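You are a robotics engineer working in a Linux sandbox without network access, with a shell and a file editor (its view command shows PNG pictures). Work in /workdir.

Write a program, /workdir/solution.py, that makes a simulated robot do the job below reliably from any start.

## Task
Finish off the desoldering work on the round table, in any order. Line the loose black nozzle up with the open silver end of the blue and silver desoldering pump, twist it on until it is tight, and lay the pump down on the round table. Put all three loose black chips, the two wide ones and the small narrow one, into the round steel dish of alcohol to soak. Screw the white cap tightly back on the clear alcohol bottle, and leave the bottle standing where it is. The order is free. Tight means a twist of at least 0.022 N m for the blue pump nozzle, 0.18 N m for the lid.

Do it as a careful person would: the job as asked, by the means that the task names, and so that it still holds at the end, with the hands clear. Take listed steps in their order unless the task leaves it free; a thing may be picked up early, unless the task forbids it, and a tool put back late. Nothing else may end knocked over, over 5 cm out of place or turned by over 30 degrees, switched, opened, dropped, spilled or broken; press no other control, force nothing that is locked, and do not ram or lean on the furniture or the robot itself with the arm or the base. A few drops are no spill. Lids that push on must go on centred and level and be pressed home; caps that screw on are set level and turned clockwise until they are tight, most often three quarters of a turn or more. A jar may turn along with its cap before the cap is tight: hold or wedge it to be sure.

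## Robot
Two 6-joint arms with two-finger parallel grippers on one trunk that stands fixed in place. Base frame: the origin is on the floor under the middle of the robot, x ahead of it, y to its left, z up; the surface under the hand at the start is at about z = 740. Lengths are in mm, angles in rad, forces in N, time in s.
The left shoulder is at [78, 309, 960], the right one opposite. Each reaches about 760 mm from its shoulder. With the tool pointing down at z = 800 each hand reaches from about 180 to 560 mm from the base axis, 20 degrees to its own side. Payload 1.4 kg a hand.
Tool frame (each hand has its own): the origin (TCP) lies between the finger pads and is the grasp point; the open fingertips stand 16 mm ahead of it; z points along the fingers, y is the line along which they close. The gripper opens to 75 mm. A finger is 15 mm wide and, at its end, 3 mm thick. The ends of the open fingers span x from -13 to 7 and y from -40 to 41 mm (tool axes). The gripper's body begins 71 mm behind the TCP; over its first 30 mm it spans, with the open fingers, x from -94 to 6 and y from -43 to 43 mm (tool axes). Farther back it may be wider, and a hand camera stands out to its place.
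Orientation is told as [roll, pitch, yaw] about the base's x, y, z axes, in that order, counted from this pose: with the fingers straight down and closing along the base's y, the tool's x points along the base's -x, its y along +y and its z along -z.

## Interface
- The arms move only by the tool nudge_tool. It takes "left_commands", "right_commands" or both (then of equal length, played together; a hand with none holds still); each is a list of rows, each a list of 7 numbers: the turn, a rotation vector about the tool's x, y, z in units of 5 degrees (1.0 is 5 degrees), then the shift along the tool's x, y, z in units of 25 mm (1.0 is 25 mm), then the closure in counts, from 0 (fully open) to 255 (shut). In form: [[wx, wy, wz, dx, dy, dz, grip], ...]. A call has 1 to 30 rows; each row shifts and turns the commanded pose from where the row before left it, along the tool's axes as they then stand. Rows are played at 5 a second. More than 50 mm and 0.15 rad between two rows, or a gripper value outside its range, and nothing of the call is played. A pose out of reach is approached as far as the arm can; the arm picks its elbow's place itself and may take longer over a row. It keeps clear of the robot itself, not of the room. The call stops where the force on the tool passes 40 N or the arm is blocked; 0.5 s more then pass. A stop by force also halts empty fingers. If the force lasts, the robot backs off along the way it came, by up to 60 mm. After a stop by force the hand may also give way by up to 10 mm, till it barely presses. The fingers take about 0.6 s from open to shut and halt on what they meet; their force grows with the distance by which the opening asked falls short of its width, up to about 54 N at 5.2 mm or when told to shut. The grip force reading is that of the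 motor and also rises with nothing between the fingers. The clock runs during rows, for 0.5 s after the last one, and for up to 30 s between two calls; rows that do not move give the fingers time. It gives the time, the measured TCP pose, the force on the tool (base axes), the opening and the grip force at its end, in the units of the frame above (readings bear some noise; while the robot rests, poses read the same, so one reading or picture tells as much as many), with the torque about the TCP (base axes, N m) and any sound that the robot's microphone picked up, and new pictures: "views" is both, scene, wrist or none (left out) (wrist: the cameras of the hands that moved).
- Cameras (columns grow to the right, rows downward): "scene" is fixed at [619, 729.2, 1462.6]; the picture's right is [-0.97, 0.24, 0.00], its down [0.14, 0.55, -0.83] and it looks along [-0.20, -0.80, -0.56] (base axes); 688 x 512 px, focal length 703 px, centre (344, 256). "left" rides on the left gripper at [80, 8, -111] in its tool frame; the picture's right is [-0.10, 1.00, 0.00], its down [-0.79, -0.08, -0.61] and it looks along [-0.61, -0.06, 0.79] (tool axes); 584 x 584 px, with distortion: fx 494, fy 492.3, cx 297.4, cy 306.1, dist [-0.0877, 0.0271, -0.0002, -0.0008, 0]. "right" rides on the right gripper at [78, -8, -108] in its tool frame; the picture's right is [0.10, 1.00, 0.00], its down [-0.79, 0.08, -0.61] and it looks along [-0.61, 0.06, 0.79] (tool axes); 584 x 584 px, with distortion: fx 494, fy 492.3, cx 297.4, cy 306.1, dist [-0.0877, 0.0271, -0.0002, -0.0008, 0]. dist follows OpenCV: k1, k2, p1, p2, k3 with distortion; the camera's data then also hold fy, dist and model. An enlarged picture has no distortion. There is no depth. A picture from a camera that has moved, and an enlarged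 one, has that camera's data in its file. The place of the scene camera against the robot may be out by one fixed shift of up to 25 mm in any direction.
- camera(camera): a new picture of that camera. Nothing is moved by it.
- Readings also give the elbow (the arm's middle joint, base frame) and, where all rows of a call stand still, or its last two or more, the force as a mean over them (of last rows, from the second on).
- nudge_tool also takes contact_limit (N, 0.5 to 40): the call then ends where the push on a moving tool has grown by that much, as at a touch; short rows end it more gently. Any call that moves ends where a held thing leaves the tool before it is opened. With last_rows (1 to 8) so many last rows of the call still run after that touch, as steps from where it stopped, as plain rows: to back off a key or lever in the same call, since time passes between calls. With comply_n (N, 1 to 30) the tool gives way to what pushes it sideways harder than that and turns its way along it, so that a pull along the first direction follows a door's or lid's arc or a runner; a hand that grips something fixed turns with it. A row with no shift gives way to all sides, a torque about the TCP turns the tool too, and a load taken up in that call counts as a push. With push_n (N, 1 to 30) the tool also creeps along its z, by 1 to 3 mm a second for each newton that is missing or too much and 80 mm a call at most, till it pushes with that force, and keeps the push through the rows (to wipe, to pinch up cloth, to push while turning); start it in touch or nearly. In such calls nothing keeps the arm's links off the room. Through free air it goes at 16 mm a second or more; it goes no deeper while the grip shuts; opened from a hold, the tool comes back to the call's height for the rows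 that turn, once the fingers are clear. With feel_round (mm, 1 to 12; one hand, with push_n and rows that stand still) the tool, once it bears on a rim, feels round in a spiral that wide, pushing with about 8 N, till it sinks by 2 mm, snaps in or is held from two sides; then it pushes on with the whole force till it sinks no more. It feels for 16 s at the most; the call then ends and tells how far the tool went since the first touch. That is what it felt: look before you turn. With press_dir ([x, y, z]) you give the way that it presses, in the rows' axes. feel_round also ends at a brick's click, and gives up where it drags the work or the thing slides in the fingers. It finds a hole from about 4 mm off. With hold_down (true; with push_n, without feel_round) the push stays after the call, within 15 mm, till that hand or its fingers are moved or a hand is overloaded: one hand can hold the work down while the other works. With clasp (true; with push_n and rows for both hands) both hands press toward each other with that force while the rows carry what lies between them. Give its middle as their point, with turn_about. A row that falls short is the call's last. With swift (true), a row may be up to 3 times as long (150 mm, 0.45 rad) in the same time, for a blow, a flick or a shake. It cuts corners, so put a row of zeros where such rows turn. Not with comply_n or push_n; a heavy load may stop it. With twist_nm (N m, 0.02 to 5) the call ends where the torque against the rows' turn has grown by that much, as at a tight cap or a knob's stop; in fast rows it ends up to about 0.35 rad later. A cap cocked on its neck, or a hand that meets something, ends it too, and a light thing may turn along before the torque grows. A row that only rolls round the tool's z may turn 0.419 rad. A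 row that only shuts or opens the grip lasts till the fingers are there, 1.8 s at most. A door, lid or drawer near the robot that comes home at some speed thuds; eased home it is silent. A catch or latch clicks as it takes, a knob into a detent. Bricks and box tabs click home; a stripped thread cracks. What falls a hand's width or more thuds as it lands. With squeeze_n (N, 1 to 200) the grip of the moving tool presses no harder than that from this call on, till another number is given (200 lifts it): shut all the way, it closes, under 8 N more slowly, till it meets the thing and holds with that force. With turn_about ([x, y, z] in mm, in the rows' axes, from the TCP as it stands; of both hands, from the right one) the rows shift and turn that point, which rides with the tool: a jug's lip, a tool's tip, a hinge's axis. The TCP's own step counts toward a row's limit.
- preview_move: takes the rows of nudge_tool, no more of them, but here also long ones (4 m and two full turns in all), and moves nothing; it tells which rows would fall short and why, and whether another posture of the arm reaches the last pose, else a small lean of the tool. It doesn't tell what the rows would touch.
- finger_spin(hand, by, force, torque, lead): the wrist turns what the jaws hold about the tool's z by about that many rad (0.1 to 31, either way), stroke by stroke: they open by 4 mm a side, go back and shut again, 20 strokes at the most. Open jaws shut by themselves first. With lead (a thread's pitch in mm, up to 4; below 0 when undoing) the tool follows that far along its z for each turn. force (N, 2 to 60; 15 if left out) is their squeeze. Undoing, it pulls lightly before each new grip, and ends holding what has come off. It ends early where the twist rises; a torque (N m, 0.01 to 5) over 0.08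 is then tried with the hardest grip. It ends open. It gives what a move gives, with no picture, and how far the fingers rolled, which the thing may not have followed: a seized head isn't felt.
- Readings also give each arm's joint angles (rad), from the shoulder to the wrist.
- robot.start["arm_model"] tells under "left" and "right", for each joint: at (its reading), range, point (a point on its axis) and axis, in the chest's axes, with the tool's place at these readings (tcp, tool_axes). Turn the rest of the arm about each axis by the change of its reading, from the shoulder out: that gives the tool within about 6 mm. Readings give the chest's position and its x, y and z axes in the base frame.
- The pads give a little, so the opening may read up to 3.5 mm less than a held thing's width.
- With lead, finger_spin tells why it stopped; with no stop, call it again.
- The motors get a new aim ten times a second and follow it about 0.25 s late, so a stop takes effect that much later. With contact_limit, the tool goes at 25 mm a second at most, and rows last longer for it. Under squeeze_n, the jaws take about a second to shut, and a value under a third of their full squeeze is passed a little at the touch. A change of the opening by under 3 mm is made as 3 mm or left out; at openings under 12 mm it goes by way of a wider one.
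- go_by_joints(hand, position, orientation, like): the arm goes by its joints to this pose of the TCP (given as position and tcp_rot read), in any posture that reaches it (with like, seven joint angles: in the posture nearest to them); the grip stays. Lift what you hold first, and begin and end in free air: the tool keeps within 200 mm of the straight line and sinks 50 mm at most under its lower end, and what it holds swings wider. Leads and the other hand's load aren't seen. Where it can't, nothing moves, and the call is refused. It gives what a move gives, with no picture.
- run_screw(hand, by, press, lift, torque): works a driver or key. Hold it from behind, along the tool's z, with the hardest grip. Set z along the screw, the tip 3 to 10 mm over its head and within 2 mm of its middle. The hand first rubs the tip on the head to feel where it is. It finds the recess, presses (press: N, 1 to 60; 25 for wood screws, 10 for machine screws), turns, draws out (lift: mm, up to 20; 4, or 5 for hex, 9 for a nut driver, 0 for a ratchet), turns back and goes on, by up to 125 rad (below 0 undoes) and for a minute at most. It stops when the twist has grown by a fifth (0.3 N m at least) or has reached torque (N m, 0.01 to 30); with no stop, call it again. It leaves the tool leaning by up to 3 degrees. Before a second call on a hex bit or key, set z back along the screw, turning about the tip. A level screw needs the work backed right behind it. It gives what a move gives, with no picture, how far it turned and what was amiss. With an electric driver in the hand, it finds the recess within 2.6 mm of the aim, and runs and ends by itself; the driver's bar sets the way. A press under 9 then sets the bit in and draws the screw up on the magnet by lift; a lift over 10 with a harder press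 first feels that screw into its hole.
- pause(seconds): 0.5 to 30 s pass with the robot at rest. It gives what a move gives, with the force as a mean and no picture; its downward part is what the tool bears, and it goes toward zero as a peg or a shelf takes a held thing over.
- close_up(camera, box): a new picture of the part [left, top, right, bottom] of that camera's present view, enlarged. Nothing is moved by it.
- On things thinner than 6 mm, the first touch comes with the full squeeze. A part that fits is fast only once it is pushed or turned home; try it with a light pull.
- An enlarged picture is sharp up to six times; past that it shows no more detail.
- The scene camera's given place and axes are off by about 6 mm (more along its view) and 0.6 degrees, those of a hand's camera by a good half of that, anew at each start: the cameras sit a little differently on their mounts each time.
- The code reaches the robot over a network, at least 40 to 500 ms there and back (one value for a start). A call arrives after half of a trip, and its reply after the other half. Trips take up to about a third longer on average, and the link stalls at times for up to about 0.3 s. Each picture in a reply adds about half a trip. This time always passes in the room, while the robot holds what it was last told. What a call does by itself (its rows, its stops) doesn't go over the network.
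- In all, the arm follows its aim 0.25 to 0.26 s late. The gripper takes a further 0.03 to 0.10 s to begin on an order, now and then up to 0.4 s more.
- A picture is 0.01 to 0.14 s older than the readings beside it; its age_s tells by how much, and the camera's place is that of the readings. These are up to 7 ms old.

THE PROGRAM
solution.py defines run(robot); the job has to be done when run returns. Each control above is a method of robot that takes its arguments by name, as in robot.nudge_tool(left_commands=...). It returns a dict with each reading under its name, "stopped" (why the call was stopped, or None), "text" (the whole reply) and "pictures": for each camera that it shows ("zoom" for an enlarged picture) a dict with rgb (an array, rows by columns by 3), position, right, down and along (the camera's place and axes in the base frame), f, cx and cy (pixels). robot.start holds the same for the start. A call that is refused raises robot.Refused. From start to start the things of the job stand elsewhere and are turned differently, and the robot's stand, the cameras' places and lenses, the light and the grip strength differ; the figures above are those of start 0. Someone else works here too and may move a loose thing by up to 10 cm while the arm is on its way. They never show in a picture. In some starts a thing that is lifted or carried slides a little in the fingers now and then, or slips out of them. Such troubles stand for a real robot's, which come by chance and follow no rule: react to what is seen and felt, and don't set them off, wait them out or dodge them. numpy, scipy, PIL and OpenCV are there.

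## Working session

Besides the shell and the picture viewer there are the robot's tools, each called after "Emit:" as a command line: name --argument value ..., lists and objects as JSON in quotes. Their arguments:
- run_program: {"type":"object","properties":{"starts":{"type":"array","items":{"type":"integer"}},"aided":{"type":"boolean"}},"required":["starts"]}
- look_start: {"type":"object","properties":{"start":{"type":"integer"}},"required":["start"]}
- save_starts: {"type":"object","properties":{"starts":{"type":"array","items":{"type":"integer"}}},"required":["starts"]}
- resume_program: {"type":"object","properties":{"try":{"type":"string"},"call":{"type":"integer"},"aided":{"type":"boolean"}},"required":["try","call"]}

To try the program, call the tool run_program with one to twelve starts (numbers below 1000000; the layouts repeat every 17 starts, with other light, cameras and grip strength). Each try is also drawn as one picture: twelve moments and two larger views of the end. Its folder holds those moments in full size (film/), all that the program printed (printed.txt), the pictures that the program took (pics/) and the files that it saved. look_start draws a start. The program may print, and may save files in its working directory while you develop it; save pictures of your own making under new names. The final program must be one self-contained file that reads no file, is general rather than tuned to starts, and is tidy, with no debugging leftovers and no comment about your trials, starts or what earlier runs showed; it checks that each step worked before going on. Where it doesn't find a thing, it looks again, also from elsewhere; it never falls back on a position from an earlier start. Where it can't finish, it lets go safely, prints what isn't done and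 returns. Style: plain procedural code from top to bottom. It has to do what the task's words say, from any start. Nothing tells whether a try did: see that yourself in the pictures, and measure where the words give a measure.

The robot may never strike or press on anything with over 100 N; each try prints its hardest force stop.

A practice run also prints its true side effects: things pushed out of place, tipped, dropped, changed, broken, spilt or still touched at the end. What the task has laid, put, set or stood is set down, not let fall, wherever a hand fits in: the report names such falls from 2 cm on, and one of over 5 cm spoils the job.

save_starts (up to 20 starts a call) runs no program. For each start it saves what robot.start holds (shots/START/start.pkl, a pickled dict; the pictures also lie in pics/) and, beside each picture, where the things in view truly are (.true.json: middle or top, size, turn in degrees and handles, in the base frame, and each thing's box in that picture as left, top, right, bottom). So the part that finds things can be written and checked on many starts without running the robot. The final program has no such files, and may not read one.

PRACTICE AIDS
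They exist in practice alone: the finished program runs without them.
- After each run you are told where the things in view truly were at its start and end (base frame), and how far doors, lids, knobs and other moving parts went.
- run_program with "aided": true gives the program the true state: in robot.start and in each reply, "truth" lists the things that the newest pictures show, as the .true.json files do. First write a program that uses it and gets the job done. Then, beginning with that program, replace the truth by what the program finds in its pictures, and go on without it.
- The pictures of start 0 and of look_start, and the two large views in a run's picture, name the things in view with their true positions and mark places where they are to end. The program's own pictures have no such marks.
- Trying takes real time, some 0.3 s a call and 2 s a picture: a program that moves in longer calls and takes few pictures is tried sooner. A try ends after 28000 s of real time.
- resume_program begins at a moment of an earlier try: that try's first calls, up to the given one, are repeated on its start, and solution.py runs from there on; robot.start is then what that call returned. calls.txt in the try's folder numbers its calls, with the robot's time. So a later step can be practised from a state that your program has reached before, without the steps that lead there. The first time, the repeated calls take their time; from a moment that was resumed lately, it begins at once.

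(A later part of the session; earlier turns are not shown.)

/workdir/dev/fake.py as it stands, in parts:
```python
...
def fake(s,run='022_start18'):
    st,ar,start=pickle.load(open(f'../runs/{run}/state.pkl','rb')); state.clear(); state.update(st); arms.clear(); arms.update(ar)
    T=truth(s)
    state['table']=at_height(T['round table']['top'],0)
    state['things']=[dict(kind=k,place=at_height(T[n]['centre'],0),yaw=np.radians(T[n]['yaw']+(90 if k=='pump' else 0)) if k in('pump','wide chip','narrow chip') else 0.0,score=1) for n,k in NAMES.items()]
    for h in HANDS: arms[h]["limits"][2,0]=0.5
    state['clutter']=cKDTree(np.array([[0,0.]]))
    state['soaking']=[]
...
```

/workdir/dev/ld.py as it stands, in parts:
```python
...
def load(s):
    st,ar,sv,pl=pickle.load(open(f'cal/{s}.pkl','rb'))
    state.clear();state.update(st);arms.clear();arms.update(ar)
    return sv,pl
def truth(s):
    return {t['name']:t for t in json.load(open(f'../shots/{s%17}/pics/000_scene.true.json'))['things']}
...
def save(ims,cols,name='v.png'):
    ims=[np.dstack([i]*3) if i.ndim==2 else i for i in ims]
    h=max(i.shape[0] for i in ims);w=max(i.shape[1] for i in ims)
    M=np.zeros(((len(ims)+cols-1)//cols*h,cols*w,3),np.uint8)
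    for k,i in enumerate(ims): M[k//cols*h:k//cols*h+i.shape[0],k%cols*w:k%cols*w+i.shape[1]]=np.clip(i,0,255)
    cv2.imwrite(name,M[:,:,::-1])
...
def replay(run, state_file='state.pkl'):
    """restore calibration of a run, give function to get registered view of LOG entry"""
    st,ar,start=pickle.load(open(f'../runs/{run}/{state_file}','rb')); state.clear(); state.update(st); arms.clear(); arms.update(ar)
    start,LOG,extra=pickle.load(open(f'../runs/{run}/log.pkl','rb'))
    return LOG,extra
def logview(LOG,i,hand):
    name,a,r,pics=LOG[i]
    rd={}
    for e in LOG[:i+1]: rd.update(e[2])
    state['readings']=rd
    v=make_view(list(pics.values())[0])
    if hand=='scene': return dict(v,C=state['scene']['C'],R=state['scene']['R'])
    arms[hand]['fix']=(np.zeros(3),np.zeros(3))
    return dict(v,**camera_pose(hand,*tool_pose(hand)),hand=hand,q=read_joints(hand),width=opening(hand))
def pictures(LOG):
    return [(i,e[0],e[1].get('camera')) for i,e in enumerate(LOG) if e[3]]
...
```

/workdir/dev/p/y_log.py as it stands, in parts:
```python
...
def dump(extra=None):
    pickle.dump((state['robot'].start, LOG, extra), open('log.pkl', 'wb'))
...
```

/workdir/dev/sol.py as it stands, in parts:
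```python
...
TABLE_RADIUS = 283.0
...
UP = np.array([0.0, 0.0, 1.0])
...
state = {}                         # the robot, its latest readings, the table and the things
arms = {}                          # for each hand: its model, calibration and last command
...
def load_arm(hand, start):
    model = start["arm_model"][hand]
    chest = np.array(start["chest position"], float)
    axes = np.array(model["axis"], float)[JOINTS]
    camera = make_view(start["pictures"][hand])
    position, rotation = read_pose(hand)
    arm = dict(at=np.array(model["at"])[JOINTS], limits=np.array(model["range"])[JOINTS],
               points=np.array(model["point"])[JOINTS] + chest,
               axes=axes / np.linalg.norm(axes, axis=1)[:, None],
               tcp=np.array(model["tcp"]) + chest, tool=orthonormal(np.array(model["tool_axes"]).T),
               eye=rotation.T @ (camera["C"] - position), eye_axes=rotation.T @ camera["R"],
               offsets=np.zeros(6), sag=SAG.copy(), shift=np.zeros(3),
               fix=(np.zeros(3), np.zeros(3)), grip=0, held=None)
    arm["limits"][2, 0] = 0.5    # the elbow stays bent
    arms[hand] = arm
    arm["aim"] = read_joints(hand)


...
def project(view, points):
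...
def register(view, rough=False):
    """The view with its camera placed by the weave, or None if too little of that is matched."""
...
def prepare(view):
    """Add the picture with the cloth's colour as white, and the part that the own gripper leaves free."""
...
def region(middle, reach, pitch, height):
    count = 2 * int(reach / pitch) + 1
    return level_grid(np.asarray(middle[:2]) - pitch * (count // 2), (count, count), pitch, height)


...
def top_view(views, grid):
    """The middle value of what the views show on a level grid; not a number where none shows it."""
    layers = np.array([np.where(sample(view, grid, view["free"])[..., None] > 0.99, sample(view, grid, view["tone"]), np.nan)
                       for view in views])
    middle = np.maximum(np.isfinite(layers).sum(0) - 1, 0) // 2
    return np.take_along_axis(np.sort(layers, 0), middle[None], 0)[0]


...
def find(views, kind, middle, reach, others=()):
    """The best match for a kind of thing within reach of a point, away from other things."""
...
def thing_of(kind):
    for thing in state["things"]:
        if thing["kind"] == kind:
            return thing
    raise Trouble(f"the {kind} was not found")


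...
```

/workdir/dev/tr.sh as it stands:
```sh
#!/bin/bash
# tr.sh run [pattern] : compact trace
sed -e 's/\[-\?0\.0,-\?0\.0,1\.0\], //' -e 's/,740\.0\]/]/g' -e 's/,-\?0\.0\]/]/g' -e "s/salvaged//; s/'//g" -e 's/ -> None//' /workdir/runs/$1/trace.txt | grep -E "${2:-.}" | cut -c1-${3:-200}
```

```bash
cd /workdir/dev; for s in 35 38 41 28 33 34; do echo == $s; ./tr.sh 025_start$s "twist|RAISED" 250 | sed -e 's/F=\[[^]]*\]//; s/(l bottle, \[[^]]*\]/b/; s/(lid, \[[^]]*\]/lid/; s/(ing pump, \[[^]]*\]/p/; s/(p nozzle, \[[^]]*\]/n/'; done
```

```text
== 35
[80 152.7] twist -> False [0.55, 0.33]  Mz=0.12 off=[-2.6,0.4,-0.6] yaw=0.55 [b, -93.0, 0), lid, -129.0, 0)]
[87 165.3] twist -> False [0.55, 0.33]  Mz=0.11 off=[-2.6,1.4,1.0] yaw=0.56 [b, -93.0, 0), lid, 152.0, 1)]
[94 177.9] twist -> False [0.55, 0.33]  Mz=0.11 off=[-3.1,1.8,1.2] yaw=0.56 [b, -93.0, 0), lid, 72.0, 0)]
[101 190.3] twist -> True [0.55, 0.33]  Mz=0.05 off=[-3.1,1.1,-0.2] yaw=1.39 [b, -93.0, 1), lid, 41.0, 1)]
[108 199.3] twist -> True [0.55, 0.33]  Mz=-0.26 off=[-0.0,2.5,1.7] yaw=1.92 [b, -91.0, 1), lid, 45.0, 2)]
[173 331.2] twist -> False [0.04, 0.05]  Mz=0.08 off=[1.3,-1.3,0.4] yaw=0.05 [p, 56.0, 1), n, -72.0, 1)]
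[176 336.7] twist -> False [-0.43, 0.05]  Mz=0.04 off=[1.9,-1.7,0.5] yaw=-0.42 [p, 56.0, 0), n, -99.0, 0)]
[183 353.9] twist -> False [-0.43, 0.05]  Mz=0.07 off=[2.8,-2.9,0.9] yaw=-0.42 [p, 57.0, 1), n, 155.0, 1)]
[190 370.5] twist -> False [-0.43, 0.05]  Mz=0.07 off=[3.4,-2.3,-0.2] yaw=-0.42 [p, 57.0, 1), n, 49.0, 1)]
[200 388.3] twist -> True [-0.43, 0.05]  Mz=-0.06 off=[2.3,-3.2,0.9] yaw=0.64 [p, 56.0, 1), n, 9.0, 1)]
[210 401.8] twist -> True [-0.43, 0.05]  Mz=-0.05 off=[0.9,0.3,-1.6] yaw=1.36 [p, 56.0, 1), n, 12.0, 1)]
[266 515.8] pick_up RAISED Trouble(the fingers missed the wide chip)
[321 624.5] check_in_dish RAISED Trouble(the chip is not seen in the dish)
[376 734.2] check_in_dish RAISED Trouble(the chip is not seen in the dish)
== 38
[118 191.3] twist -> False [0.67, 0.33]  Mz=0.14 off=[-3.2,-0.3,-1.2] yaw=0.68 [b, 107.0, 0), lid, -129.0, 0)]
[126 205.8] twist -> False [0.67, 0.33]  Mz=-0.01 off=[-2.4,-0.5,-2.9] yaw=0.68 [b, 108.0, 0), lid, 151.0, 0)]
[134 219.5] twist -> False [0.67, 0.33]  Mz=0.02 off=[-4.2,-0.5,-5.0] yaw=0.69 [b, 108.0, 1), lid, 72.0, 1)]
[141 231.3] twist -> True [0.67, 0.33]  Mz=0.0 off=[-5.7,-1.2,-3.7] yaw=1.54 [b, 107.0, 1), lid, 41.0, 1)]
[148 240.2] twist -> True [0.67, 0.33]  Mz=-0.3 off=[-2.8,1.5,0.2] yaw=2.05 [b, 107.0, 2), lid, 43.0, 2)]
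[219 383.2] twist -> False [1.04, 0.05]  Mz=0.06 off=[-0.4,-1.5,0.2] yaw=1.03 [p, 49.0, 1), n, 45.0, 1)]
[222 393.6] twist -> False [-1.43, 0.05]  Mz=0.06 off=[-0.4,-1.7,-2.3] yaw=-1.43 [p, 49.0, 0), n, -96.0, 0)]
[232 418.0] twist -> True [-1.43, 0.05]  Mz=-0.03 off=[-2.0,-1.3] yaw=0.01 [p, 49.0, 0), n, 125.0, 0)]
[239 430.6] twist -> True [-1.43, 0.05]  Mz=-0.05 off=[-0.14,0.23,-0.61] yaw=2.40 [p, 48.0, 0), n, 130.0, 0)]
== 41
[209 233.3] twist -> False [0.46, 0.33]  Mz=0.11 off=[-2.3,-0.4,-2.2] yaw=0.46 [b, 3.0, 0), lid, -141.0, 0)]
[217 243.7] twist -> False [0.46, 0.33]  Mz=0.07 off=[-1.9,0.8,0.2] yaw=0.47 [b, 3.0, 0), lid, 139.0, 0)]
[225 254.2] twist -> False [0.46, 0.33]  Mz=0.12 off=[-3.1,-0.3,-3.6] yaw=0.47 [b, 3.0, 0), lid, 60.0, 0)]
[232 264.1] twist -> True [0.46, 0.33]  Mz=-0.07 off=[-4.4,0.5,-0.9] yaw=1.30 [b, 2.0, 1), lid, 28.0, 1)]
[241 271.9] twist -> True [0.46, 0.33]  Mz=-0.09 off=[-0.9,1.4,3.6] yaw=1.83 [b, 1.0, 2), lid, 29.0, 2)]
[308 382.3] twist -> False [0.13, 0.05]  Mz=0.07 off=[0.8,-1.1,0.2] yaw=0.13 [p, 58.0, 2), n, -83.0, 2)]
[311 387.5] twist -> False [-0.6, 0.05]  Mz=0.05 off=[0.96,-0.99,0.63] yaw=-0.60 [p, 57.0, 1), n, -125.0, 1)]
[320 404.7] twist -> False [-0.6, 0.05]  Mz=0.08 off=[3.9,-4.4,0.6] yaw=-0.61 [p, 57.0, 1), n, 115.0, 1)]
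[327 420.6] twist -> True [-0.6, 0.05]  Mz=0.02 off=[3.5,-5.4,0.5] yaw=-0.59 [p, 57.0, 1), n, -4.0, 1)]
[335 431.0] twist -> True [-0.6, 0.05]  Mz=-0.02 off=[0.4,1.2,0.9] yaw=1.48 [p, 57.0, 1), n, 0.0, 1)]
[381 513.4] check_in_dish RAISED Trouble(the chip is not seen in the dish)
[458 633.4] check_in_dish RAISED Trouble(the chip is not seen in the dish)
== 28
[36 71.3] pick_up RAISED Trouble(the cap is not where it was)
[137 221.2] twist -> False [0.71, 0.33]  Mz=0.13 off=[-3.1,-1.8,-4.2] yaw=0.72 [b, -52.0, 1), lid, -35.0, 1)]
[144 231.4] twist -> False [0.71, 0.33]  Mz=0.16 off=[-2.9,-0.8,-2.0] yaw=0.72 [b, -52.0, 1), lid, -114.0, 1)]
[152 242.8] twist -> False [0.71, 0.33]  Mz=0.12 off=[-4.1,-0.8,-3.6] yaw=0.72 [b, -53.0, 1), lid, 167.0, 1)]
[159 252.2] twist -> True [0.71, 0.33]  Mz=-0.21 off=[-3.2,-0.7,0.4] yaw=1.59 [b, -53.0, 1), lid, 137.0, 1)]
[167 259.6] twist -> True [0.71, 0.33]  Mz=-0.24 off=[-1.6,-1.4,1.0] yaw=2.00 [b, -59.0, 1), lid, 132.0, 1)]
[235 374.3] twist -> False [0.13, 0.05]  Mz=0.07 off=[0.8,-1.6,1.6] yaw=0.14 [p, 55.0, 0), n, -67.0, 0)]
[238 379.8] twist -> False [-0.6, 0.05]  Mz=0.09 off=[1.2,-1.2,0.6] yaw=-0.60 [p, 55.0, 1), n, -109.0, 1)]
[246 396.1] twist -> False [-0.6, 0.05]  Mz=0.04 off=[2.1,-2.3,0.4] yaw=-0.60 [p, 55.0, 1), n, 129.0, 1)]
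[255 413.1] twist -> True [-0.6, 0.05]  Mz=0.01 off=[1.6,-2.2,0.3] yaw=-0.51 [p, 55.0, 2), n, 14.0, 2)]
[262 423.0] twist -> True [-0.6, 0.05]  Mz=-0.04 off=[-0.1,-0.3,-1.2] yaw=1.46 [p, 55.0, 2), n, 16.0, 2)]
[312 507.7] check_in_dish RAISED Trouble(the chip is not seen in the dish)
== 33
[109 173.1] twist -> False [0.54, 0.33]  Mz=0.05 off=[-2.2,0.1,0.4] yaw=0.55 [b, 61.0, 1), lid, -134.0, 1)]
[117 186.0] twist -> False [0.54, 0.33]  Mz=0.12 off=[-3.0,0.3] yaw=0.56 [b, 61.0, 1), lid, 150.0, 1)]
[127 200.7] twist -> False [0.54, 0.33]  Mz=0.12 off=[-4.6,-1.7,-6.5] yaw=0.56 [b, 62.0, 2), lid, 74.0, 2)]
[136 214.5] twist -> True [0.54, 0.33]  Mz=-0.1 off=[-3.2,-0.8,1.0] yaw=1.10 [b, 61.0, 2), lid, 33.0, 2)]
[144 224.4] twist -> True [0.54, 0.33]  Mz=-0.18 off=[-2.0,2.1,5.8] yaw=1.85 [b, 61.0, 2), lid, 34.0, 3)]
[211 352.6] twist -> False [-0.07, 0.05]  Mz=0.11 off=[1.1,0.2,1.6] yaw=-0.06 [p, 55.0, 1), n, -4.0, 1)]
[214 357.7] twist -> False [-0.53, 0.05]  Mz=0.07 off=[1.3,-1.2,-0.4] yaw=-0.53 [p, 55.0, 1), n, -31.0, 1)]
[223 375.9] twist -> False [-0.53, 0.05]  Mz=0.09 off=[0.63,-0.96,0.76] yaw=-0.53 [p, 55.0, 1), n, -138.0, 1)]
[231 392.7] twist -> False [-0.53, 0.05]  Mz=0.09 off=[1.3,-1.7,-1.5] yaw=-0.53 [p, 55.0, 1), n, 117.0, 1)]
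[241 409.5] twist -> True [-0.53, 0.05]  Mz=-0.05 off=[-1.0,-2.1,-0.2] yaw=0.59 [p, 55.0, 2), n, 76.0, 2)]
[252 422.9] twist -> True [-0.53, 0.05]  Mz=-0.03 off=[-0.5,-1.9,-1.4] yaw=1.27 [p, 55.0, 2), n, 78.0, 2)]
[302 520.5] check_in_dish RAISED Trouble(the chip is not seen in the dish)
[359 623.0] best_way RAISED Trouble(the wide chip cannot be reached)
[385 675.2] best_way RAISED Trouble(the wide chip cannot be reached)
[409 730.0] best_way RAISED Trouble(the wide chip cannot be reached)
[433 784.6] best_way RAISED Trouble(the wide chip cannot be reached)
[457 839.1] best_way RAISED Trouble(the wide chip cannot be reached)
== 34
[132 177.4] twist -> False [0.5, 0.33]  Mz=0.09 off=[-2.8,-0.4,-5.1] yaw=0.51 [b, 173.0, 1), lid, -134.0, 1)]
[140 188.7] twist -> False [0.5, 0.33]  Mz=0.12 off=[-2.7,1.0,-0.4] yaw=0.52 [b, 173.0, 1), lid, 148.0, 1)]
[148 200.3] twist -> False [0.5, 0.33]  Mz=0.14 off=[-2.1,0.7,-1.8] yaw=0.52 [b, 174.0, 0), lid, 68.0, 0)]
[155 210.2] twist -> True [0.5, 0.33]  Mz=-0.03 off=[-5.3,1.1,-2.0] yaw=1.31 [b, 172.0, 1), lid, 34.0, 1)]
[165 219.6] twist -> True [0.5, 0.33]  Mz=0.06 off=[-2.3,1.3,0.8] yaw=1.87 [b, 172.0, 2), lid, 36.0, 2)]
[232 335.6] twist -> False [0.42, 0.05]  Mz=0.1 off=[0.3,-2.0,0.5] yaw=0.42 [p, 39.0, 1), n, -51.0, 1)]
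[235 342.3] twist -> False [-0.85, 0.05]  Mz=0.04 off=[1.8,-1.6,-0.7] yaw=-0.85 [p, 39.0, 1), n, -124.0, 1)]
[242 361.0] twist -> False [-0.85, 0.05]  Mz=0.1 off=[0.88,-0.88,-0.25] yaw=-0.84 [p, 39.0, 1), n, 83.0, 1)]
[251 377.2] twist -> True [-0.85, 0.05]  Mz=-0.03 off=[1.0,-1.9,1.0] yaw=0.84 [p, 39.0, 1), n, 29.0, 1)]
[262 389.1] twist -> True [-0.85, 0.05]  Mz=-0.03 off=[-0.4,-0.4,-1.3] yaw=1.76 [p, 38.0, 1), n, 31.0, 1)]
[336 514.0] check_in_dish RAISED Trouble(the chip is not seen in the dish)
[393 616.6] check_in_dish RAISED Trouble(the chip is not seen in the dish)
```

View /workdir/runs/025_start33/film.png

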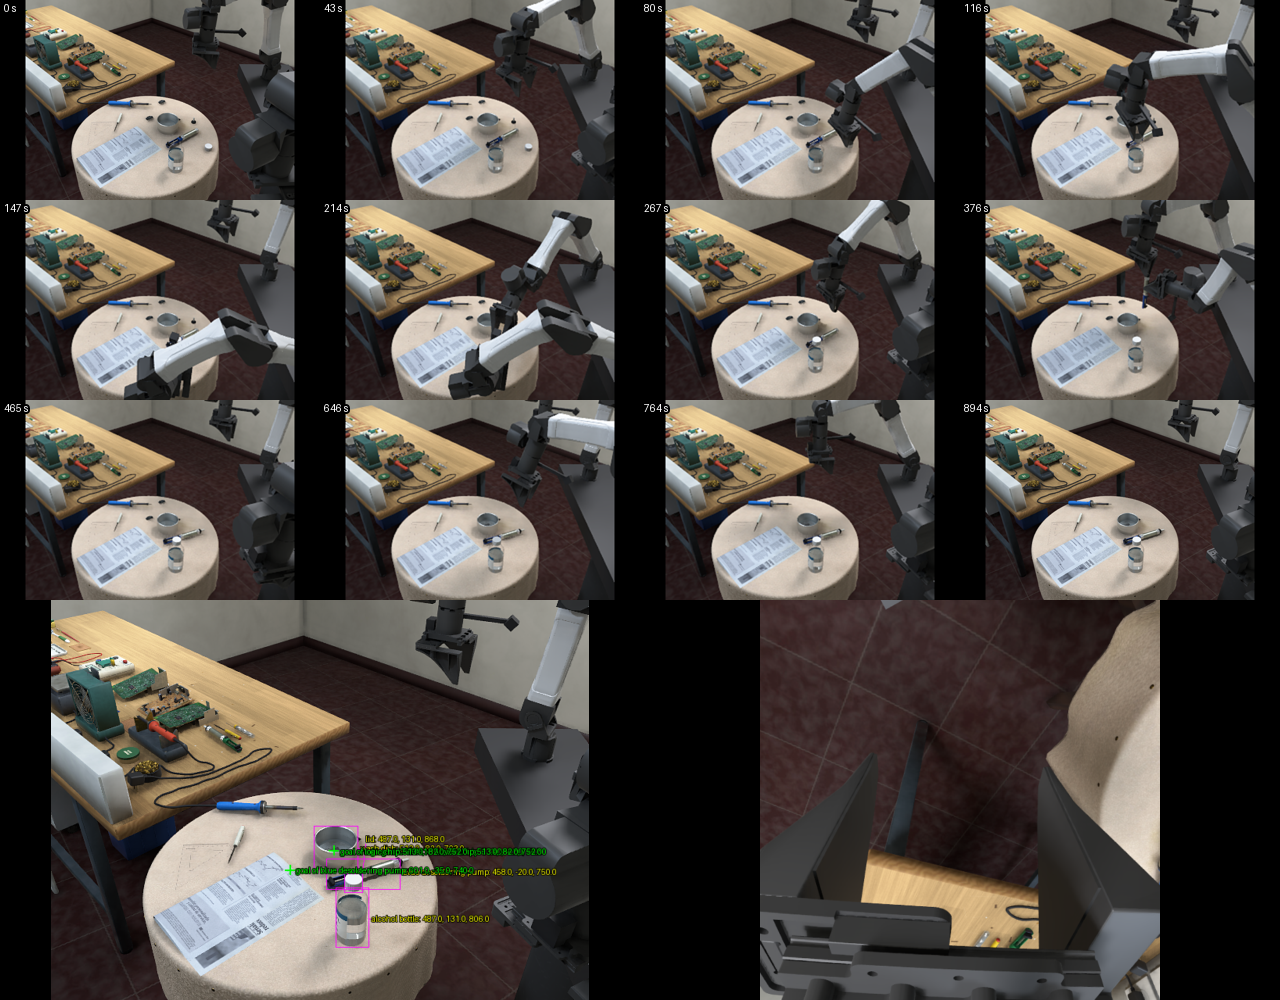

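```bash
cd /workdir/dev; cat > t48.py <<'E'
from ld import *
ims=[]
for run,idx in (('025_start33',301),('025_start35',320),('025_start35',375),('025_start41',380),('025_start41',457),('025_start28',311),('025_start34',335),('025_start34',392)):
    LOG,F=replay(run)
    v=logview(LOG,idx,LOG[idx][1]['camera']); r=register(v); print(run,r is not None); v=prepare(r or v)
    d=thing_of('dish')['place']; u=project(v,d+20*UP).astype(int)
    crop=np.pad(v['rgb'],((100,100),(100,100),(0,0)))[u[1]:u[1]+200,u[0]:u[0]+200]
    ims.append(cv2.resize(crop,None,fx=1.5,fy=1.5))
    g=top_view([v],region(d,30,1.0,7.5)); ims.append(cv2.resize(np.nan_to_num(g,nan=2)*150,(300,300)))
save(ims,4)
E
python3 t48.py; ./tr.sh 025_start33 "find ->.*chip" 120
```

```text
025_start33 True
025_start35 True
025_start35 True
025_start41 True
025_start41 True
025_start28 True
025_start34 True
025_start34 True
[27 49.6] find -> (wide chip, [589.3,-131.6], 3.75, 0.86) 
[27 49.6] find -> (wide chip, [540.7,-254.4], 3.75, 0.74) 
[27 49.6] find -> (narrow chip, [466.0,-128.7], 2.48, 0.89) 
[328 571.9] find -> (wide chip, [540.7,-254.4], 3.75, 0.72) 
[328 571.9] find -> (wide chip, [639.2,-230.7], 3.1, 0.59) 
[328 571.9] find -> (narrow chip, [466.2,-128.8], 2.48, 0.89) 
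[385 675.2] find -> (wide chip, [640.1,-230.8], 3.14, 0.6) 
[385 675.2] find -> (narrow chip, [466.2,-128.7], 2.46, 0.89) 
[409 730.0] find -> (wide chip, [638.4,-230.7], 3.1, 0.58) 
[409 730.0] find -> (narrow chip, [466.1,-128.7], 2.48, 0.88) 
[433 784.6] find -> (wide chip, [642.4,-230.8], 3.14, 0.6) 
[433 784.6] find -> (narrow chip, [466.1,-128.7], 2.46, 0.88) 
[457 839.1] find -> (wide chip, [640.4,-230.7], 3.1, 0.6) 
[457 839.1] find -> (narrow chip, [466.3,-128.8], 2.48, 0.89) 
[481 892.7] find -> (wide chip, [642.2,-230.7], 3.14, 0.61) 
[481 892.7] find -> (narrow chip, [466.2,-128.8], 2.46, 0.89) 
```

View /workdir/dev/v.png

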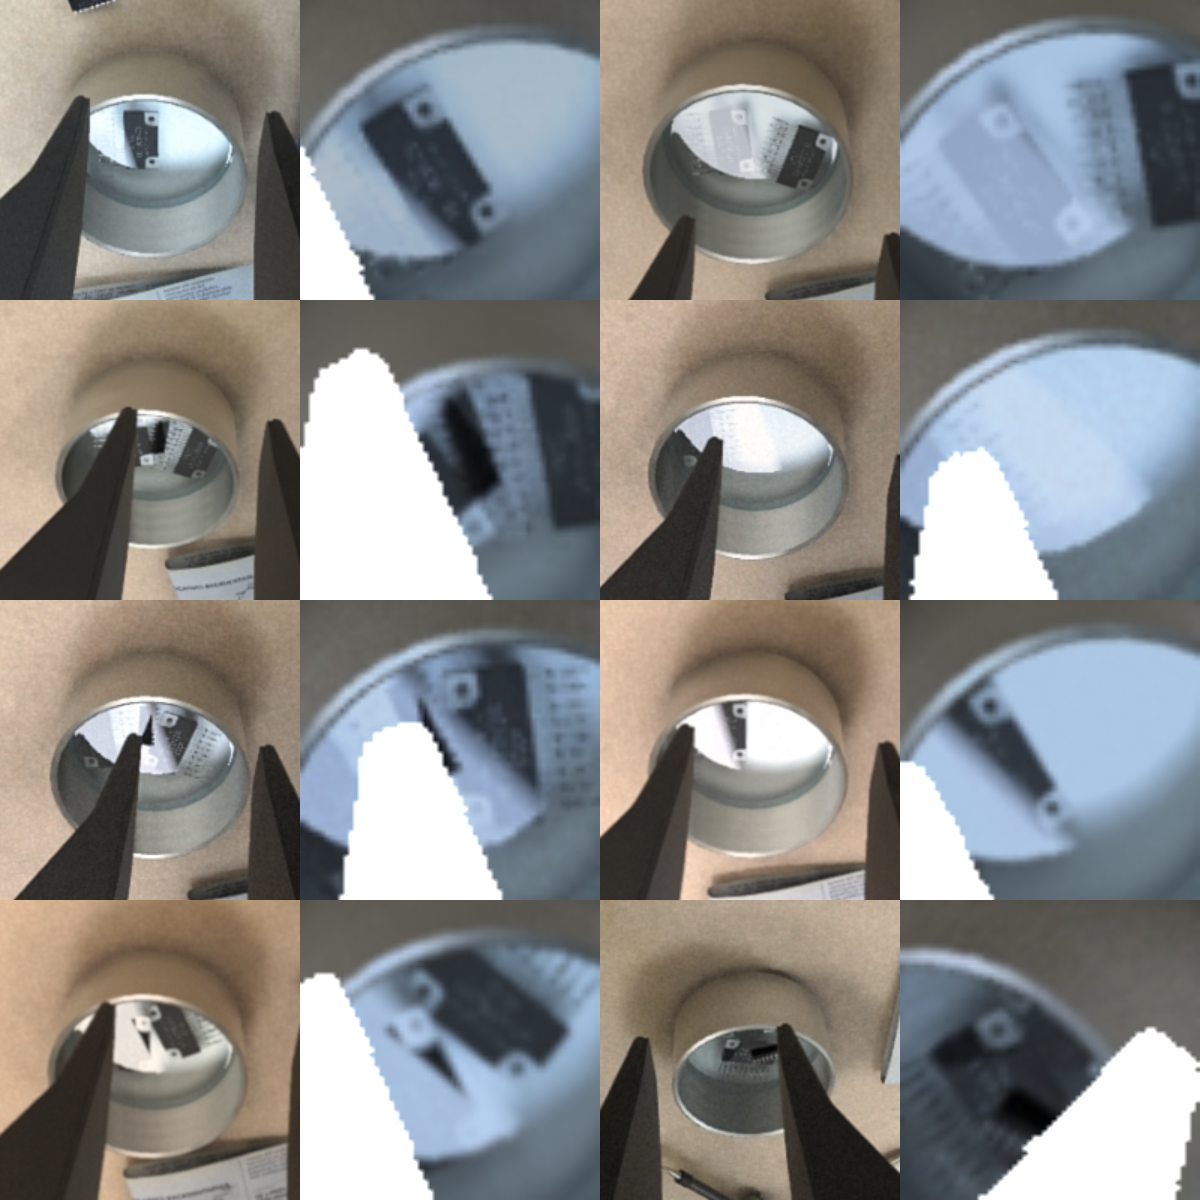

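```bash
cd /workdir/dev; ls cal | tr '\n' ' '; ls ../runs | tr '\n' ' '; cat > mkset.py <<'E'
from ld import *
os.makedirs('set',exist_ok=True)
for d in sorted(glob.glob('../runs/02[1-9]_*')+glob.glob('../runs/0[3-9]*')):
    run=os.path.basename(d); s=int(run.split('start')[1])
    if os.path.exists(f'set/{run}.pkl') or not os.path.exists(d+'/state.pkl') or not os.path.exists(d+'/log.pkl'): continue
    LOG,F=replay(run); P=[p for p in pictures(LOG) if p[0]<30 and p[2]]
    sc=[p for p in P if p[2]=='scene']
    if len(sc)<3: continue
    hv=[p for p in P if p[2]!='scene'][:10]
    views=[logview(LOG,i,'scene') for i,_,_ in sc[1:3]]
    for i,_,h in hv:
        v=logview(LOG,i,h)
        if v['width']>70:
            r=register(v)
            if r: views.append(r)
    pickle.dump((s,{k:v for k,v in state.items() if k not in('robot','readings')},dict(arms),views),open(f'set/{run}.pkl','wb')); print(run,len(views))
E
python3 mkset.py; du -sh set; df -h /workdir | tail -1; du -sh ../runs
```

```text
0.pkl 1.pkl 10.pkl 11.pkl 13.pkl 15.pkl 3.pkl 5.pkl 7.pkl 8.pkl 002_start2 003_start2 004_start10 004_start2 004_start4 005_start2 006_start0 006_start1 006_start10 006_start11 006_start13 006_start15 006_start3 006_start5 006_start7 006_start8 007_start0 008_start14 009_start14 010_start14 011_start14 012_start14 012_start5 013_start14 013_start5 014_start14 015_start14 016_start14 017_start14 018_start17 018_start18 018_start22 018_start25 019_start17 019_start22 020_start17 020_start22 021_start17 021_start25 021_start30 022_start18 022_start25 022_start30 022_start31 023_start18 024_start19 024_start20 024_start21 024_start25 024_start27 024_start30 025_start28 025_start33 025_start34 025_start35 025_start38 025_start41 021_start17 12
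021_start25 12
021_start30 12
022_start18 12
022_start25 12
022_start30 12
022_start31 12
024_start19 12
024_start20 12
024_start21 12
024_start25 12
024_start27 12
024_start30 12
025_start28 12
025_start33 12
025_start34 12
025_start35 12
025_start38 12
025_start41 12
768M	set
/dev/vda        252G  8.4G   73G  11% /
5.7G	../runs
```

```bash
cd /workdir/dev; cat >> ld.py <<'E'
SETS=sorted(os.path.basename(f)[:-4] for f in glob.glob('set/*.pkl'))
def loadset(name):
    s,st,ar,views=pickle.load(open(f'set/{name}.pkl','rb')); state.clear(); state.update(st); arms.clear(); arms.update(ar)
    return s,[prepare(v) for v in views]
E
cat > t53.py <<'E'
from ld import *
ims=[]
for name in SETS[int(sys.argv[1])::2]:
    s,views=loadset(name); real=list(state['things']); o=[]
    for kind in ('wide chip','narrow chip','nozzle'):
        t=time.time()
        d=find(views,kind,state['table'],TABLE_RADIUS+10,real)
        o.append(f"{kind[:4]} {[round(t['score'],2) for t in real if t['kind']==kind]} decoy {d['score']:.2f} {(d['place']-state['table'])[:2].round()} |")
    print(name,*o,flush=True)
E
(python3 t53.py 0 > o0.txt &  python3 t53.py 1 > o1.txt; wait); cat o0.txt o1.txt
```

```text
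021_start17 wide [0.82, 0.74] decoy 0.50 [  67. -194.] | narr [0.92] decoy 0.55 [ -86. -267.] | nozz [0.93] decoy 0.43 [251. 123.] |
021_start30 wide [0.86, 0.89] decoy 0.50 [  70. -195.] | narr [0.84] decoy 0.54 [ 21. 261.] | nozz [0.95] decoy 0.43 [249. 127.] |
022_start25 wide [0.82, 0.73] decoy 0.45 [  74. -192.] | narr [0.92] decoy 0.58 [ 111. -187.] | nozz [0.95] decoy 0.43 [247. 130.] |
022_start31 wide [0.87, 0.81] decoy 0.78 [-114.  252.] | narr [0.94] decoy 0.81 [-119.  244.] | nozz [0.96] decoy 0.71 [-116.  248.] |
024_start20 wide [0.83, 0.82] decoy 0.57 [268.  59.] | narr [0.92] decoy 0.71 [264.  63.] | nozz [0.94] decoy 0.50 [248. 127.] |
024_start25 wide [0.75, 0.73] decoy 0.44 [  73. -194.] | narr [0.92] decoy 0.55 [114. 255.] | nozz [0.94] decoy 0.45 [247. 130.] |
024_start30 wide [0.87, 0.89] decoy 0.51 [  70. -195.] | narr [0.84] decoy 0.59 [249. 126.] | nozz [0.96] decoy 0.47 [248. 127.] |
025_start33 wide [0.86, 0.74] decoy 0.47 [  78. -190.] | narr [0.89] decoy 0.64 [ 203. -191.] | nozz [0.9] decoy 0.46 [245. 132.] |
025_start35 wide [0.86, 0.59] decoy 0.48 [  77. -190.] | narr [0.96] decoy 0.57 [  71. -188.] | nozz [0.95] decoy 0.46 [  70. -188.] |
025_start41 wide [0.82, 0.82] decoy 0.45 [  76. -184.] | narr [0.94] decoy 0.66 [245. 132.] | nozz [0.92] decoy 0.50 [244. 133.] |
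021_start25 wide [0.75, 0.73] decoy 0.46 [  79. -195.] | narr [0.92] decoy 0.56 [ 112. -187.] | nozz [0.94] decoy 0.42 [247. 130.] |
022_start18 wide [0.84, 0.67] decoy 0.47 [  76. -191.] | narr [0.94] decoy 0.54 [  75. -269.] | nozz [0.94] decoy 0.41 [  69. -192.] |
022_start30 wide [0.86, 0.88] decoy 0.52 [  70. -195.] | narr [0.83] decoy 0.59 [249. 126.] | nozz [0.96] decoy 0.47 [248. 127.] |
024_start19 wide [0.86, 0.79] decoy 0.46 [  69. -185.] | narr [0.95] decoy 0.73 [   1. -278.] | nozz [0.93] decoy 0.51 [243. 134.] |
024_start21 wide [0.79, 0.8] decoy 0.51 [  67. -192.] | narr [0.9] decoy 0.69 [248. 125.] | nozz [0.96] decoy 0.52 [247. 126.] |
024_start27 wide [0.89, 0.84] decoy 0.47 [  70. -189.] | narr [0.91] decoy 0.55 [  70. -190.] | nozz [0.95] decoy 0.46 [  71. -188.] |
025_start28 wide [0.88, 0.82] decoy 0.49 [  76. -190.] | narr [0.93] decoy 0.64 [246. 130.] | nozz [0.95] decoy 0.49 [245. 131.] |
025_start34 wide [0.78, 0.65] decoy 0.47 [  70. -197.] | narr [0.91] decoy 0.58 [ 105. -194.] | nozz [0.91] decoy 0.41 [252. 121.] |
025_start38 wide [0.8, 0.8] decoy 0.53 [  70. -192.] | narr [0.91] decoy 0.60 [  62. -190.] | nozz [0.97] decoy 0.48 [  64. -189.] |
```

```bash
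cd /workdir/dev; cat > t54.py <<'E'
from ld import *
ims=[]
for name in ('025_start35','022_start31'):
    s,views=loadset(name)
    g=region(state['table'],300,1.0,3.0)
    ims.append(np.nan_to_num(top_view(views,g),nan=1.5)[::-1,::-1]*170)
    print(state['table'],truth(s)['round table']['top'],thing_of('dish')['place'],truth(s)['wash dish']['centre'])
for name in ('025_start35','025_start34'):
    s,views=loadset(name); c=[t for t in state['things'] if t['kind']=='wide chip'][1]
    g=region(c['place'],30,0.4,3.0)
    L=[np.nan_to_num(top_view([v],g),nan=1.5)*170 for v in views]+[np.nan_to_num(top_view(views,g),nan=1.5)*170]
    L=[l for l in L if (l<250).mean()>.2]
    M=np.zeros((604,604,3))
    for k,l in enumerate(L[-16:]): M[k//4*151:k//4*151+151,k%4*151:k%4*151+151]=l
    ims.append(M)
save(ims,2)
E
python3 t54.py
```

```text
[571.96   7.43 740.  ] [566.0, 0.0, 740.0] [532.52 -86.8  740.  ] [523.0, -94.0, 763.0]
[485.15  -0.27 740.  ] [495.0, 0.0, 740.0] [473.78 -98.41 740.  ] [481.0, -99.0, 763.0]
```

View /workdir/dev/v.png

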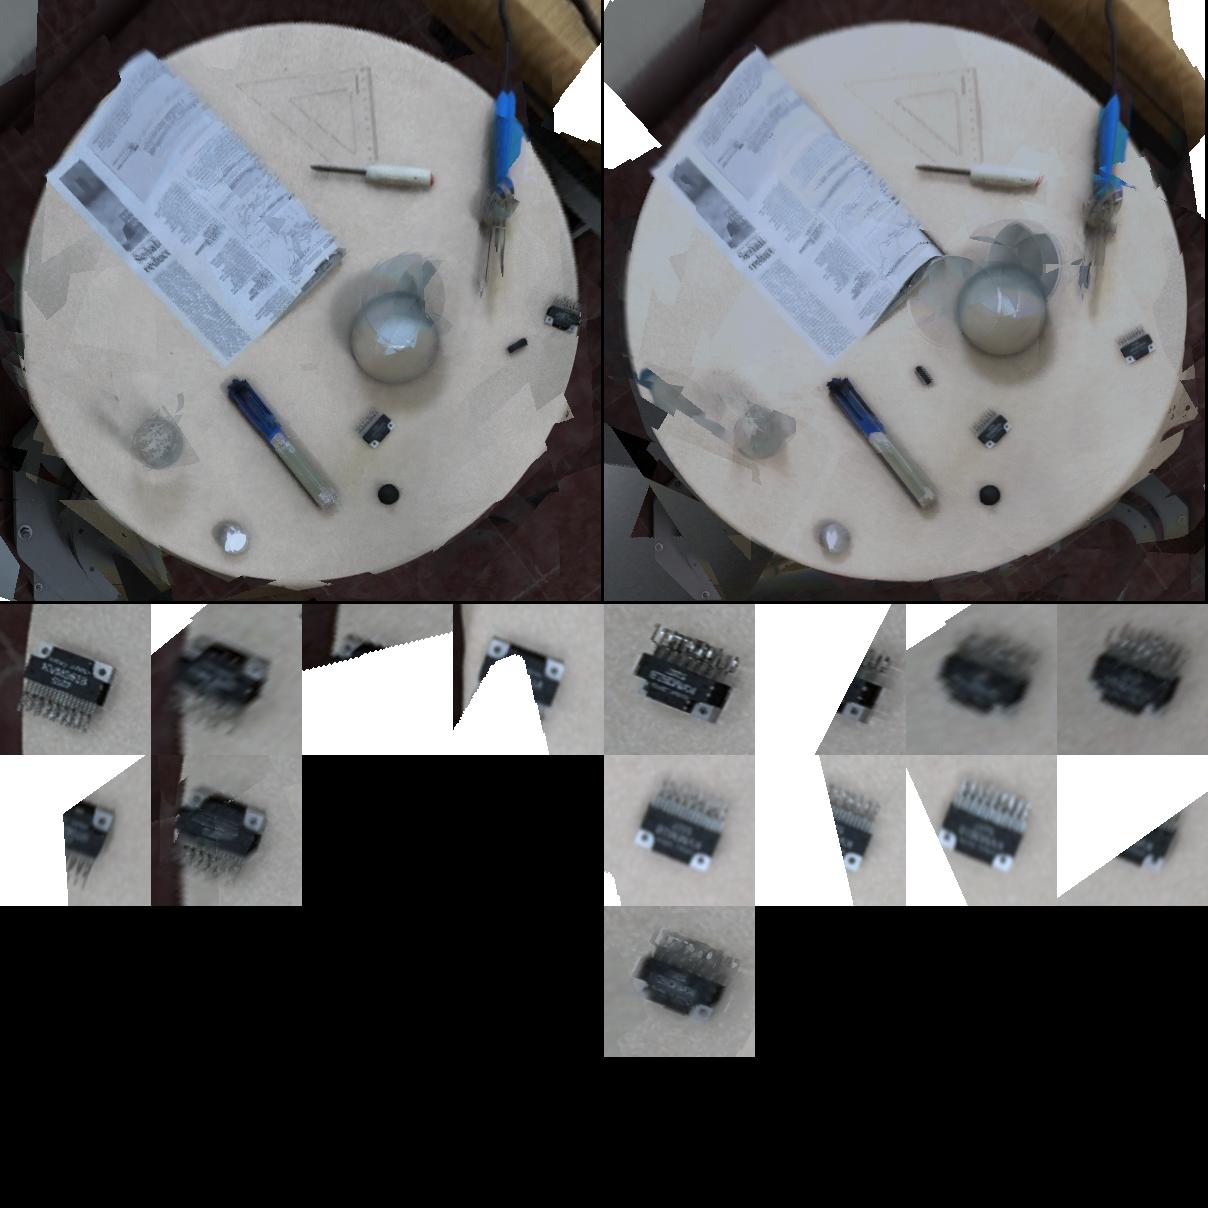

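```bash
cd /workdir/dev; cat > t54.py <<'E'
from ld import *
ims=[]
for name,off in (('022_start31',(-114,252)),('024_start19',(1,-278)),('024_start20',(266,61)),('024_start21',(248,125)),('025_start38',(70,-192))):
    s,views=loadset(name)
    g=region(state['table']+[*off,0],40,0.6,3.0)
    L=[np.nan_to_num(top_view([v],g),nan=1.5)*170 for v in views]
    L=[cv2.putText(l.copy(),str(k),(2,14),0,.5,(255,0,0)) for k,l in enumerate(L) if (l[50:80,50:80]<250).mean()>.2][:8]
    ims+=[np.nan_to_num(top_view(views,g),nan=1.5)*170]+L+[np.zeros((133,133,3))]*(8-len(L))
save(ims,9)
E
python3 t54.py
```

```text
(no output)
```

View /workdir/dev/v.png

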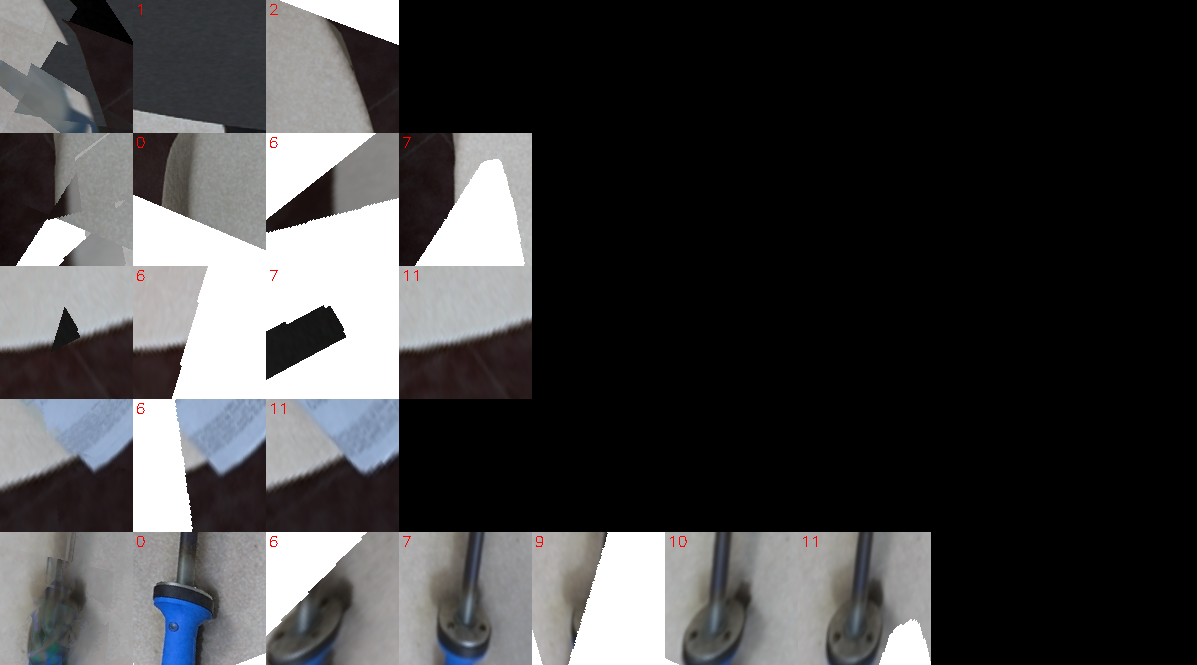

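```bash
cd /workdir/dev; cat > t54.py <<'E'
from ld import *
s,views=loadset('024_start20'); v=views[7]
a=v['rgb']*np.where(v['free'][...,None]>0,1,[0,0,0])+np.where(v['free'][...,None]>0,0,v['rgb']*[1,.3,.3]+[80,0,0])
v=views[3]
b=v['rgb']*np.where(v['free'][...,None]>0,1,[0,0,0])+np.where(v['free'][...,None]>0,0,v['rgb']*[1,.3,.3]+[80,0,0])
s,views=loadset('022_start31'); print(state['scene']['C'])
LOG,F=replay('022_start31'); P=[p for p in pictures(LOG) if p[2]=='scene']
save([a,b,logview(LOG,P[0][0],'scene')['rgb'],views[1]['rgb']],2)
for s in range(17): print(s,json.load(open(f'../shots/{s}/pics/000_scene.json')).get('position'),truth(s)['round table']['top'])
E
python3 t54.py
```

```text
[ 348.06 -719.46 1335.24]
0 [619.0, 729.2, 1462.6] [530.0, -35.0, 740.0]
1 [521.9, 664.2, 1603.0] [566.0, 0.0, 740.0]
2 [617.3, -668.6, 1345.1] [495.0, 0.0, 740.0]
3 [1104.0, 124.9, 1460.6] [530.0, 35.0, 740.0]
4 [914.8, 94.6, 1646.5] [530.0, -35.0, 740.0]
5 [900.8, -493.5, 1363.2] [530.0, 35.0, 740.0]
6 [634.3, 499.0, 1643.3] [530.0, 36.0, 740.0]
7 [778.6, 456.6, 1661.4] [566.0, 0.0, 740.0]
8 [1168.5, 23.5, 1479.9] [601.0, -35.0, 740.0]
9 [767.9, 432.8, 1620.2] [530.0, 36.0, 740.0]
10 [671.2, 836.4, 1430.8] [601.0, 36.0, 740.0]
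11 [530.7, -718.9, 1405.9] [566.0, 0.0, 740.0]
12 [432.5, 622.9, 1609.2] [530.0, -35.0, 740.0]
13 [980.8, -328.0, 1460.5] [566.0, 71.0, 740.0]
14 [852.3, -537.8, 1353.6] [495.0, 0.0, 740.0]
15 [429.9, 648.4, 1618.8] [601.0, -35.0, 740.0]
16 [906.1, -584.6, 1397.1] [601.0, -35.0, 740.0]
```

View /workdir/dev/v.png

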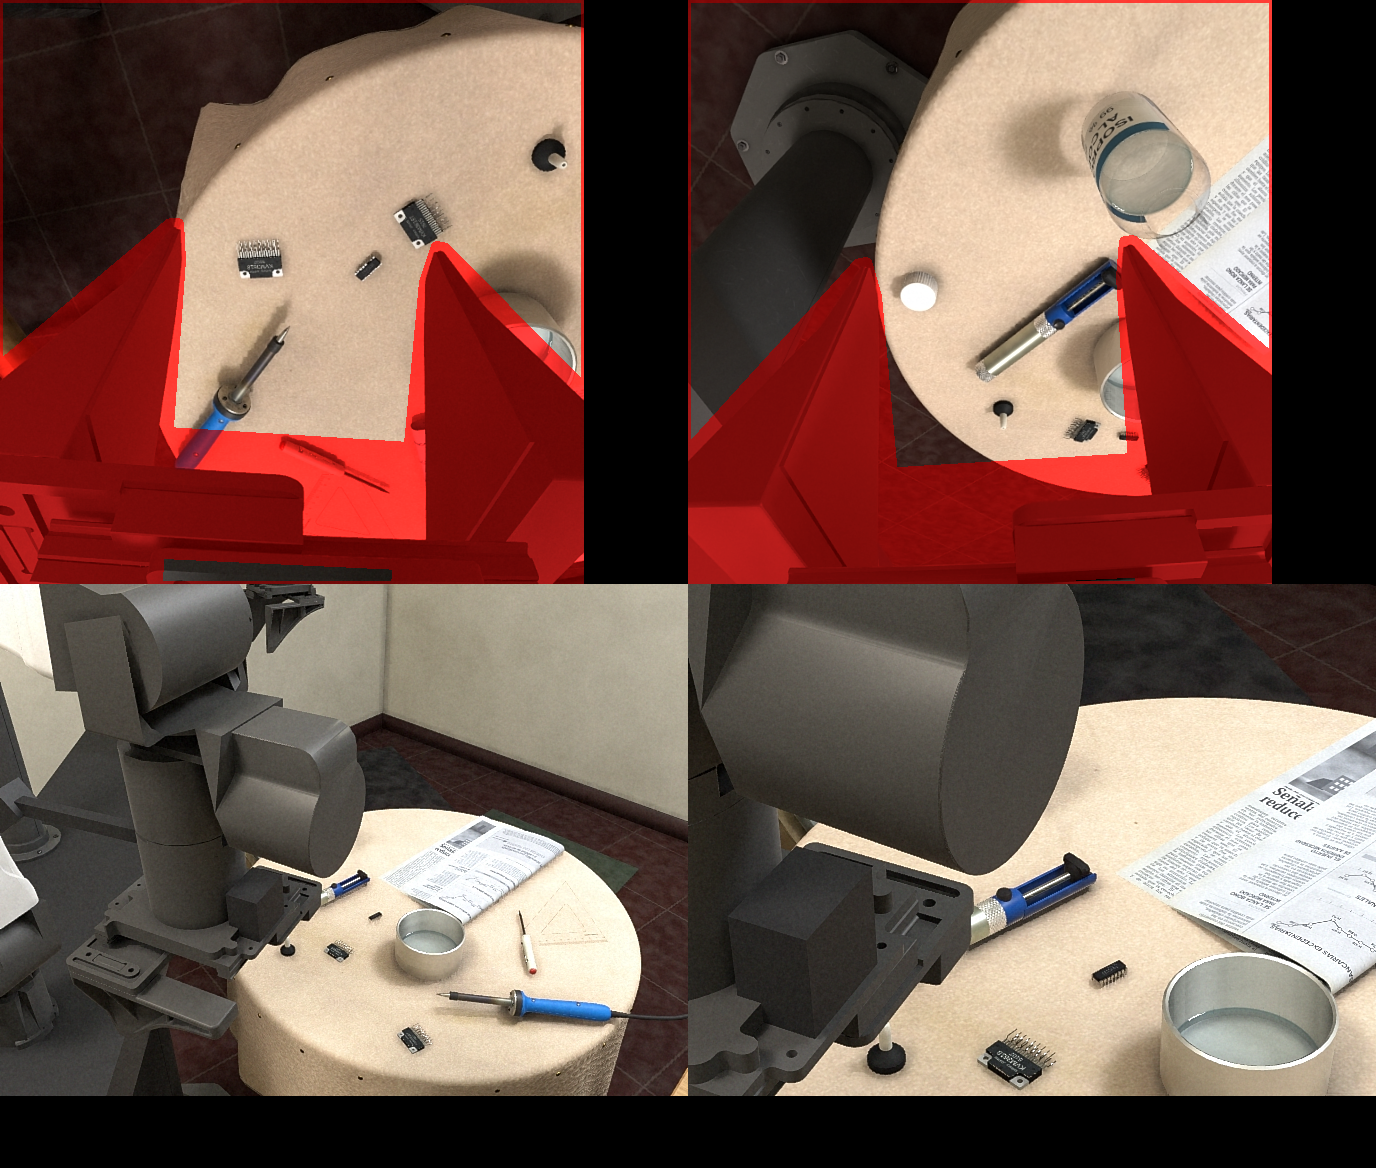

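Emit:
save_starts --starts '[100,101,102,103,104,105,106,107,108,109,110,111,112,113,114,115,116,117,118,119]'

```text
shots/100: start.pkl, pics/000_scene.true.json, pics/000_right.true.json, pics/000_left.true.json
shots/101: start.pkl, pics/000_scene.true.json, pics/000_right.true.json, pics/000_left.true.json
shots/102: start.pkl, pics/000_scene.true.json, pics/000_right.true.json, pics/000_left.true.json
shots/103: start.pkl, pics/000_scene.true.json, pics/000_right.true.json, pics/000_left.true.json
shots/104: start.pkl, pics/000_scene.true.json, pics/000_right.true.json, pics/000_left.true.json
shots/105: start.pkl, pics/000_scene.true.json, pics/000_right.true.json, pics/000_left.true.json
shots/106: start.pkl, pics/000_scene.true.json, pics/000_right.true.json, pics/000_left.true.json
shots/107: start.pkl, pics/000_scene.true.json, pics/000_right.true.json, pics/000_left.true.json
shots/108: start.pkl, pics/000_scene.true.json, pics/000_right.true.json, pics/000_left.true.json
shots/109: start.pkl, pics/000_scene.true.json, pics/000_right.true.json, pics/000_left.true.json
shots/110: start.pkl, pics/000_scene.true.json, pics/000_right.true.json, pics/000_left.true.json
shots/111: start.pkl, pics/000_scene.true.json, pics/000_right.true.json, pics/000_left.true.json
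shots/112: start.pkl, pics/000_scene.true.json, pics/000_right.true.json, pics/000_left.true.json
shots/113: start.pkl, pics/000_scene.true.json, pics/000_right.true.json, pics/000_left.true.json
shots/114: start.pkl, pics/000_scene.true.json, pics/000_right.true.json, pics/000_left.true.json
shots/115: start.pkl, pics/000_scene.true.json, pics/000_right.true.json, pics/000_left.true.json
shots/116: start.pkl, pics/000_scene.true.json, pics/000_right.true.json, pics/000_left.true.json
shots/117: start.pkl, pics/000_scene.true.json, pics/000_right.true.json, pics/000_left.true.json
shots/118: start.pkl, pics/000_scene.true.json, pics/000_right.true.json, pics/000_left.true.json
shots/119: start.pkl, pics/000_scene.true.json, pics/000_right.true.json, pics/000_left.true.json
```

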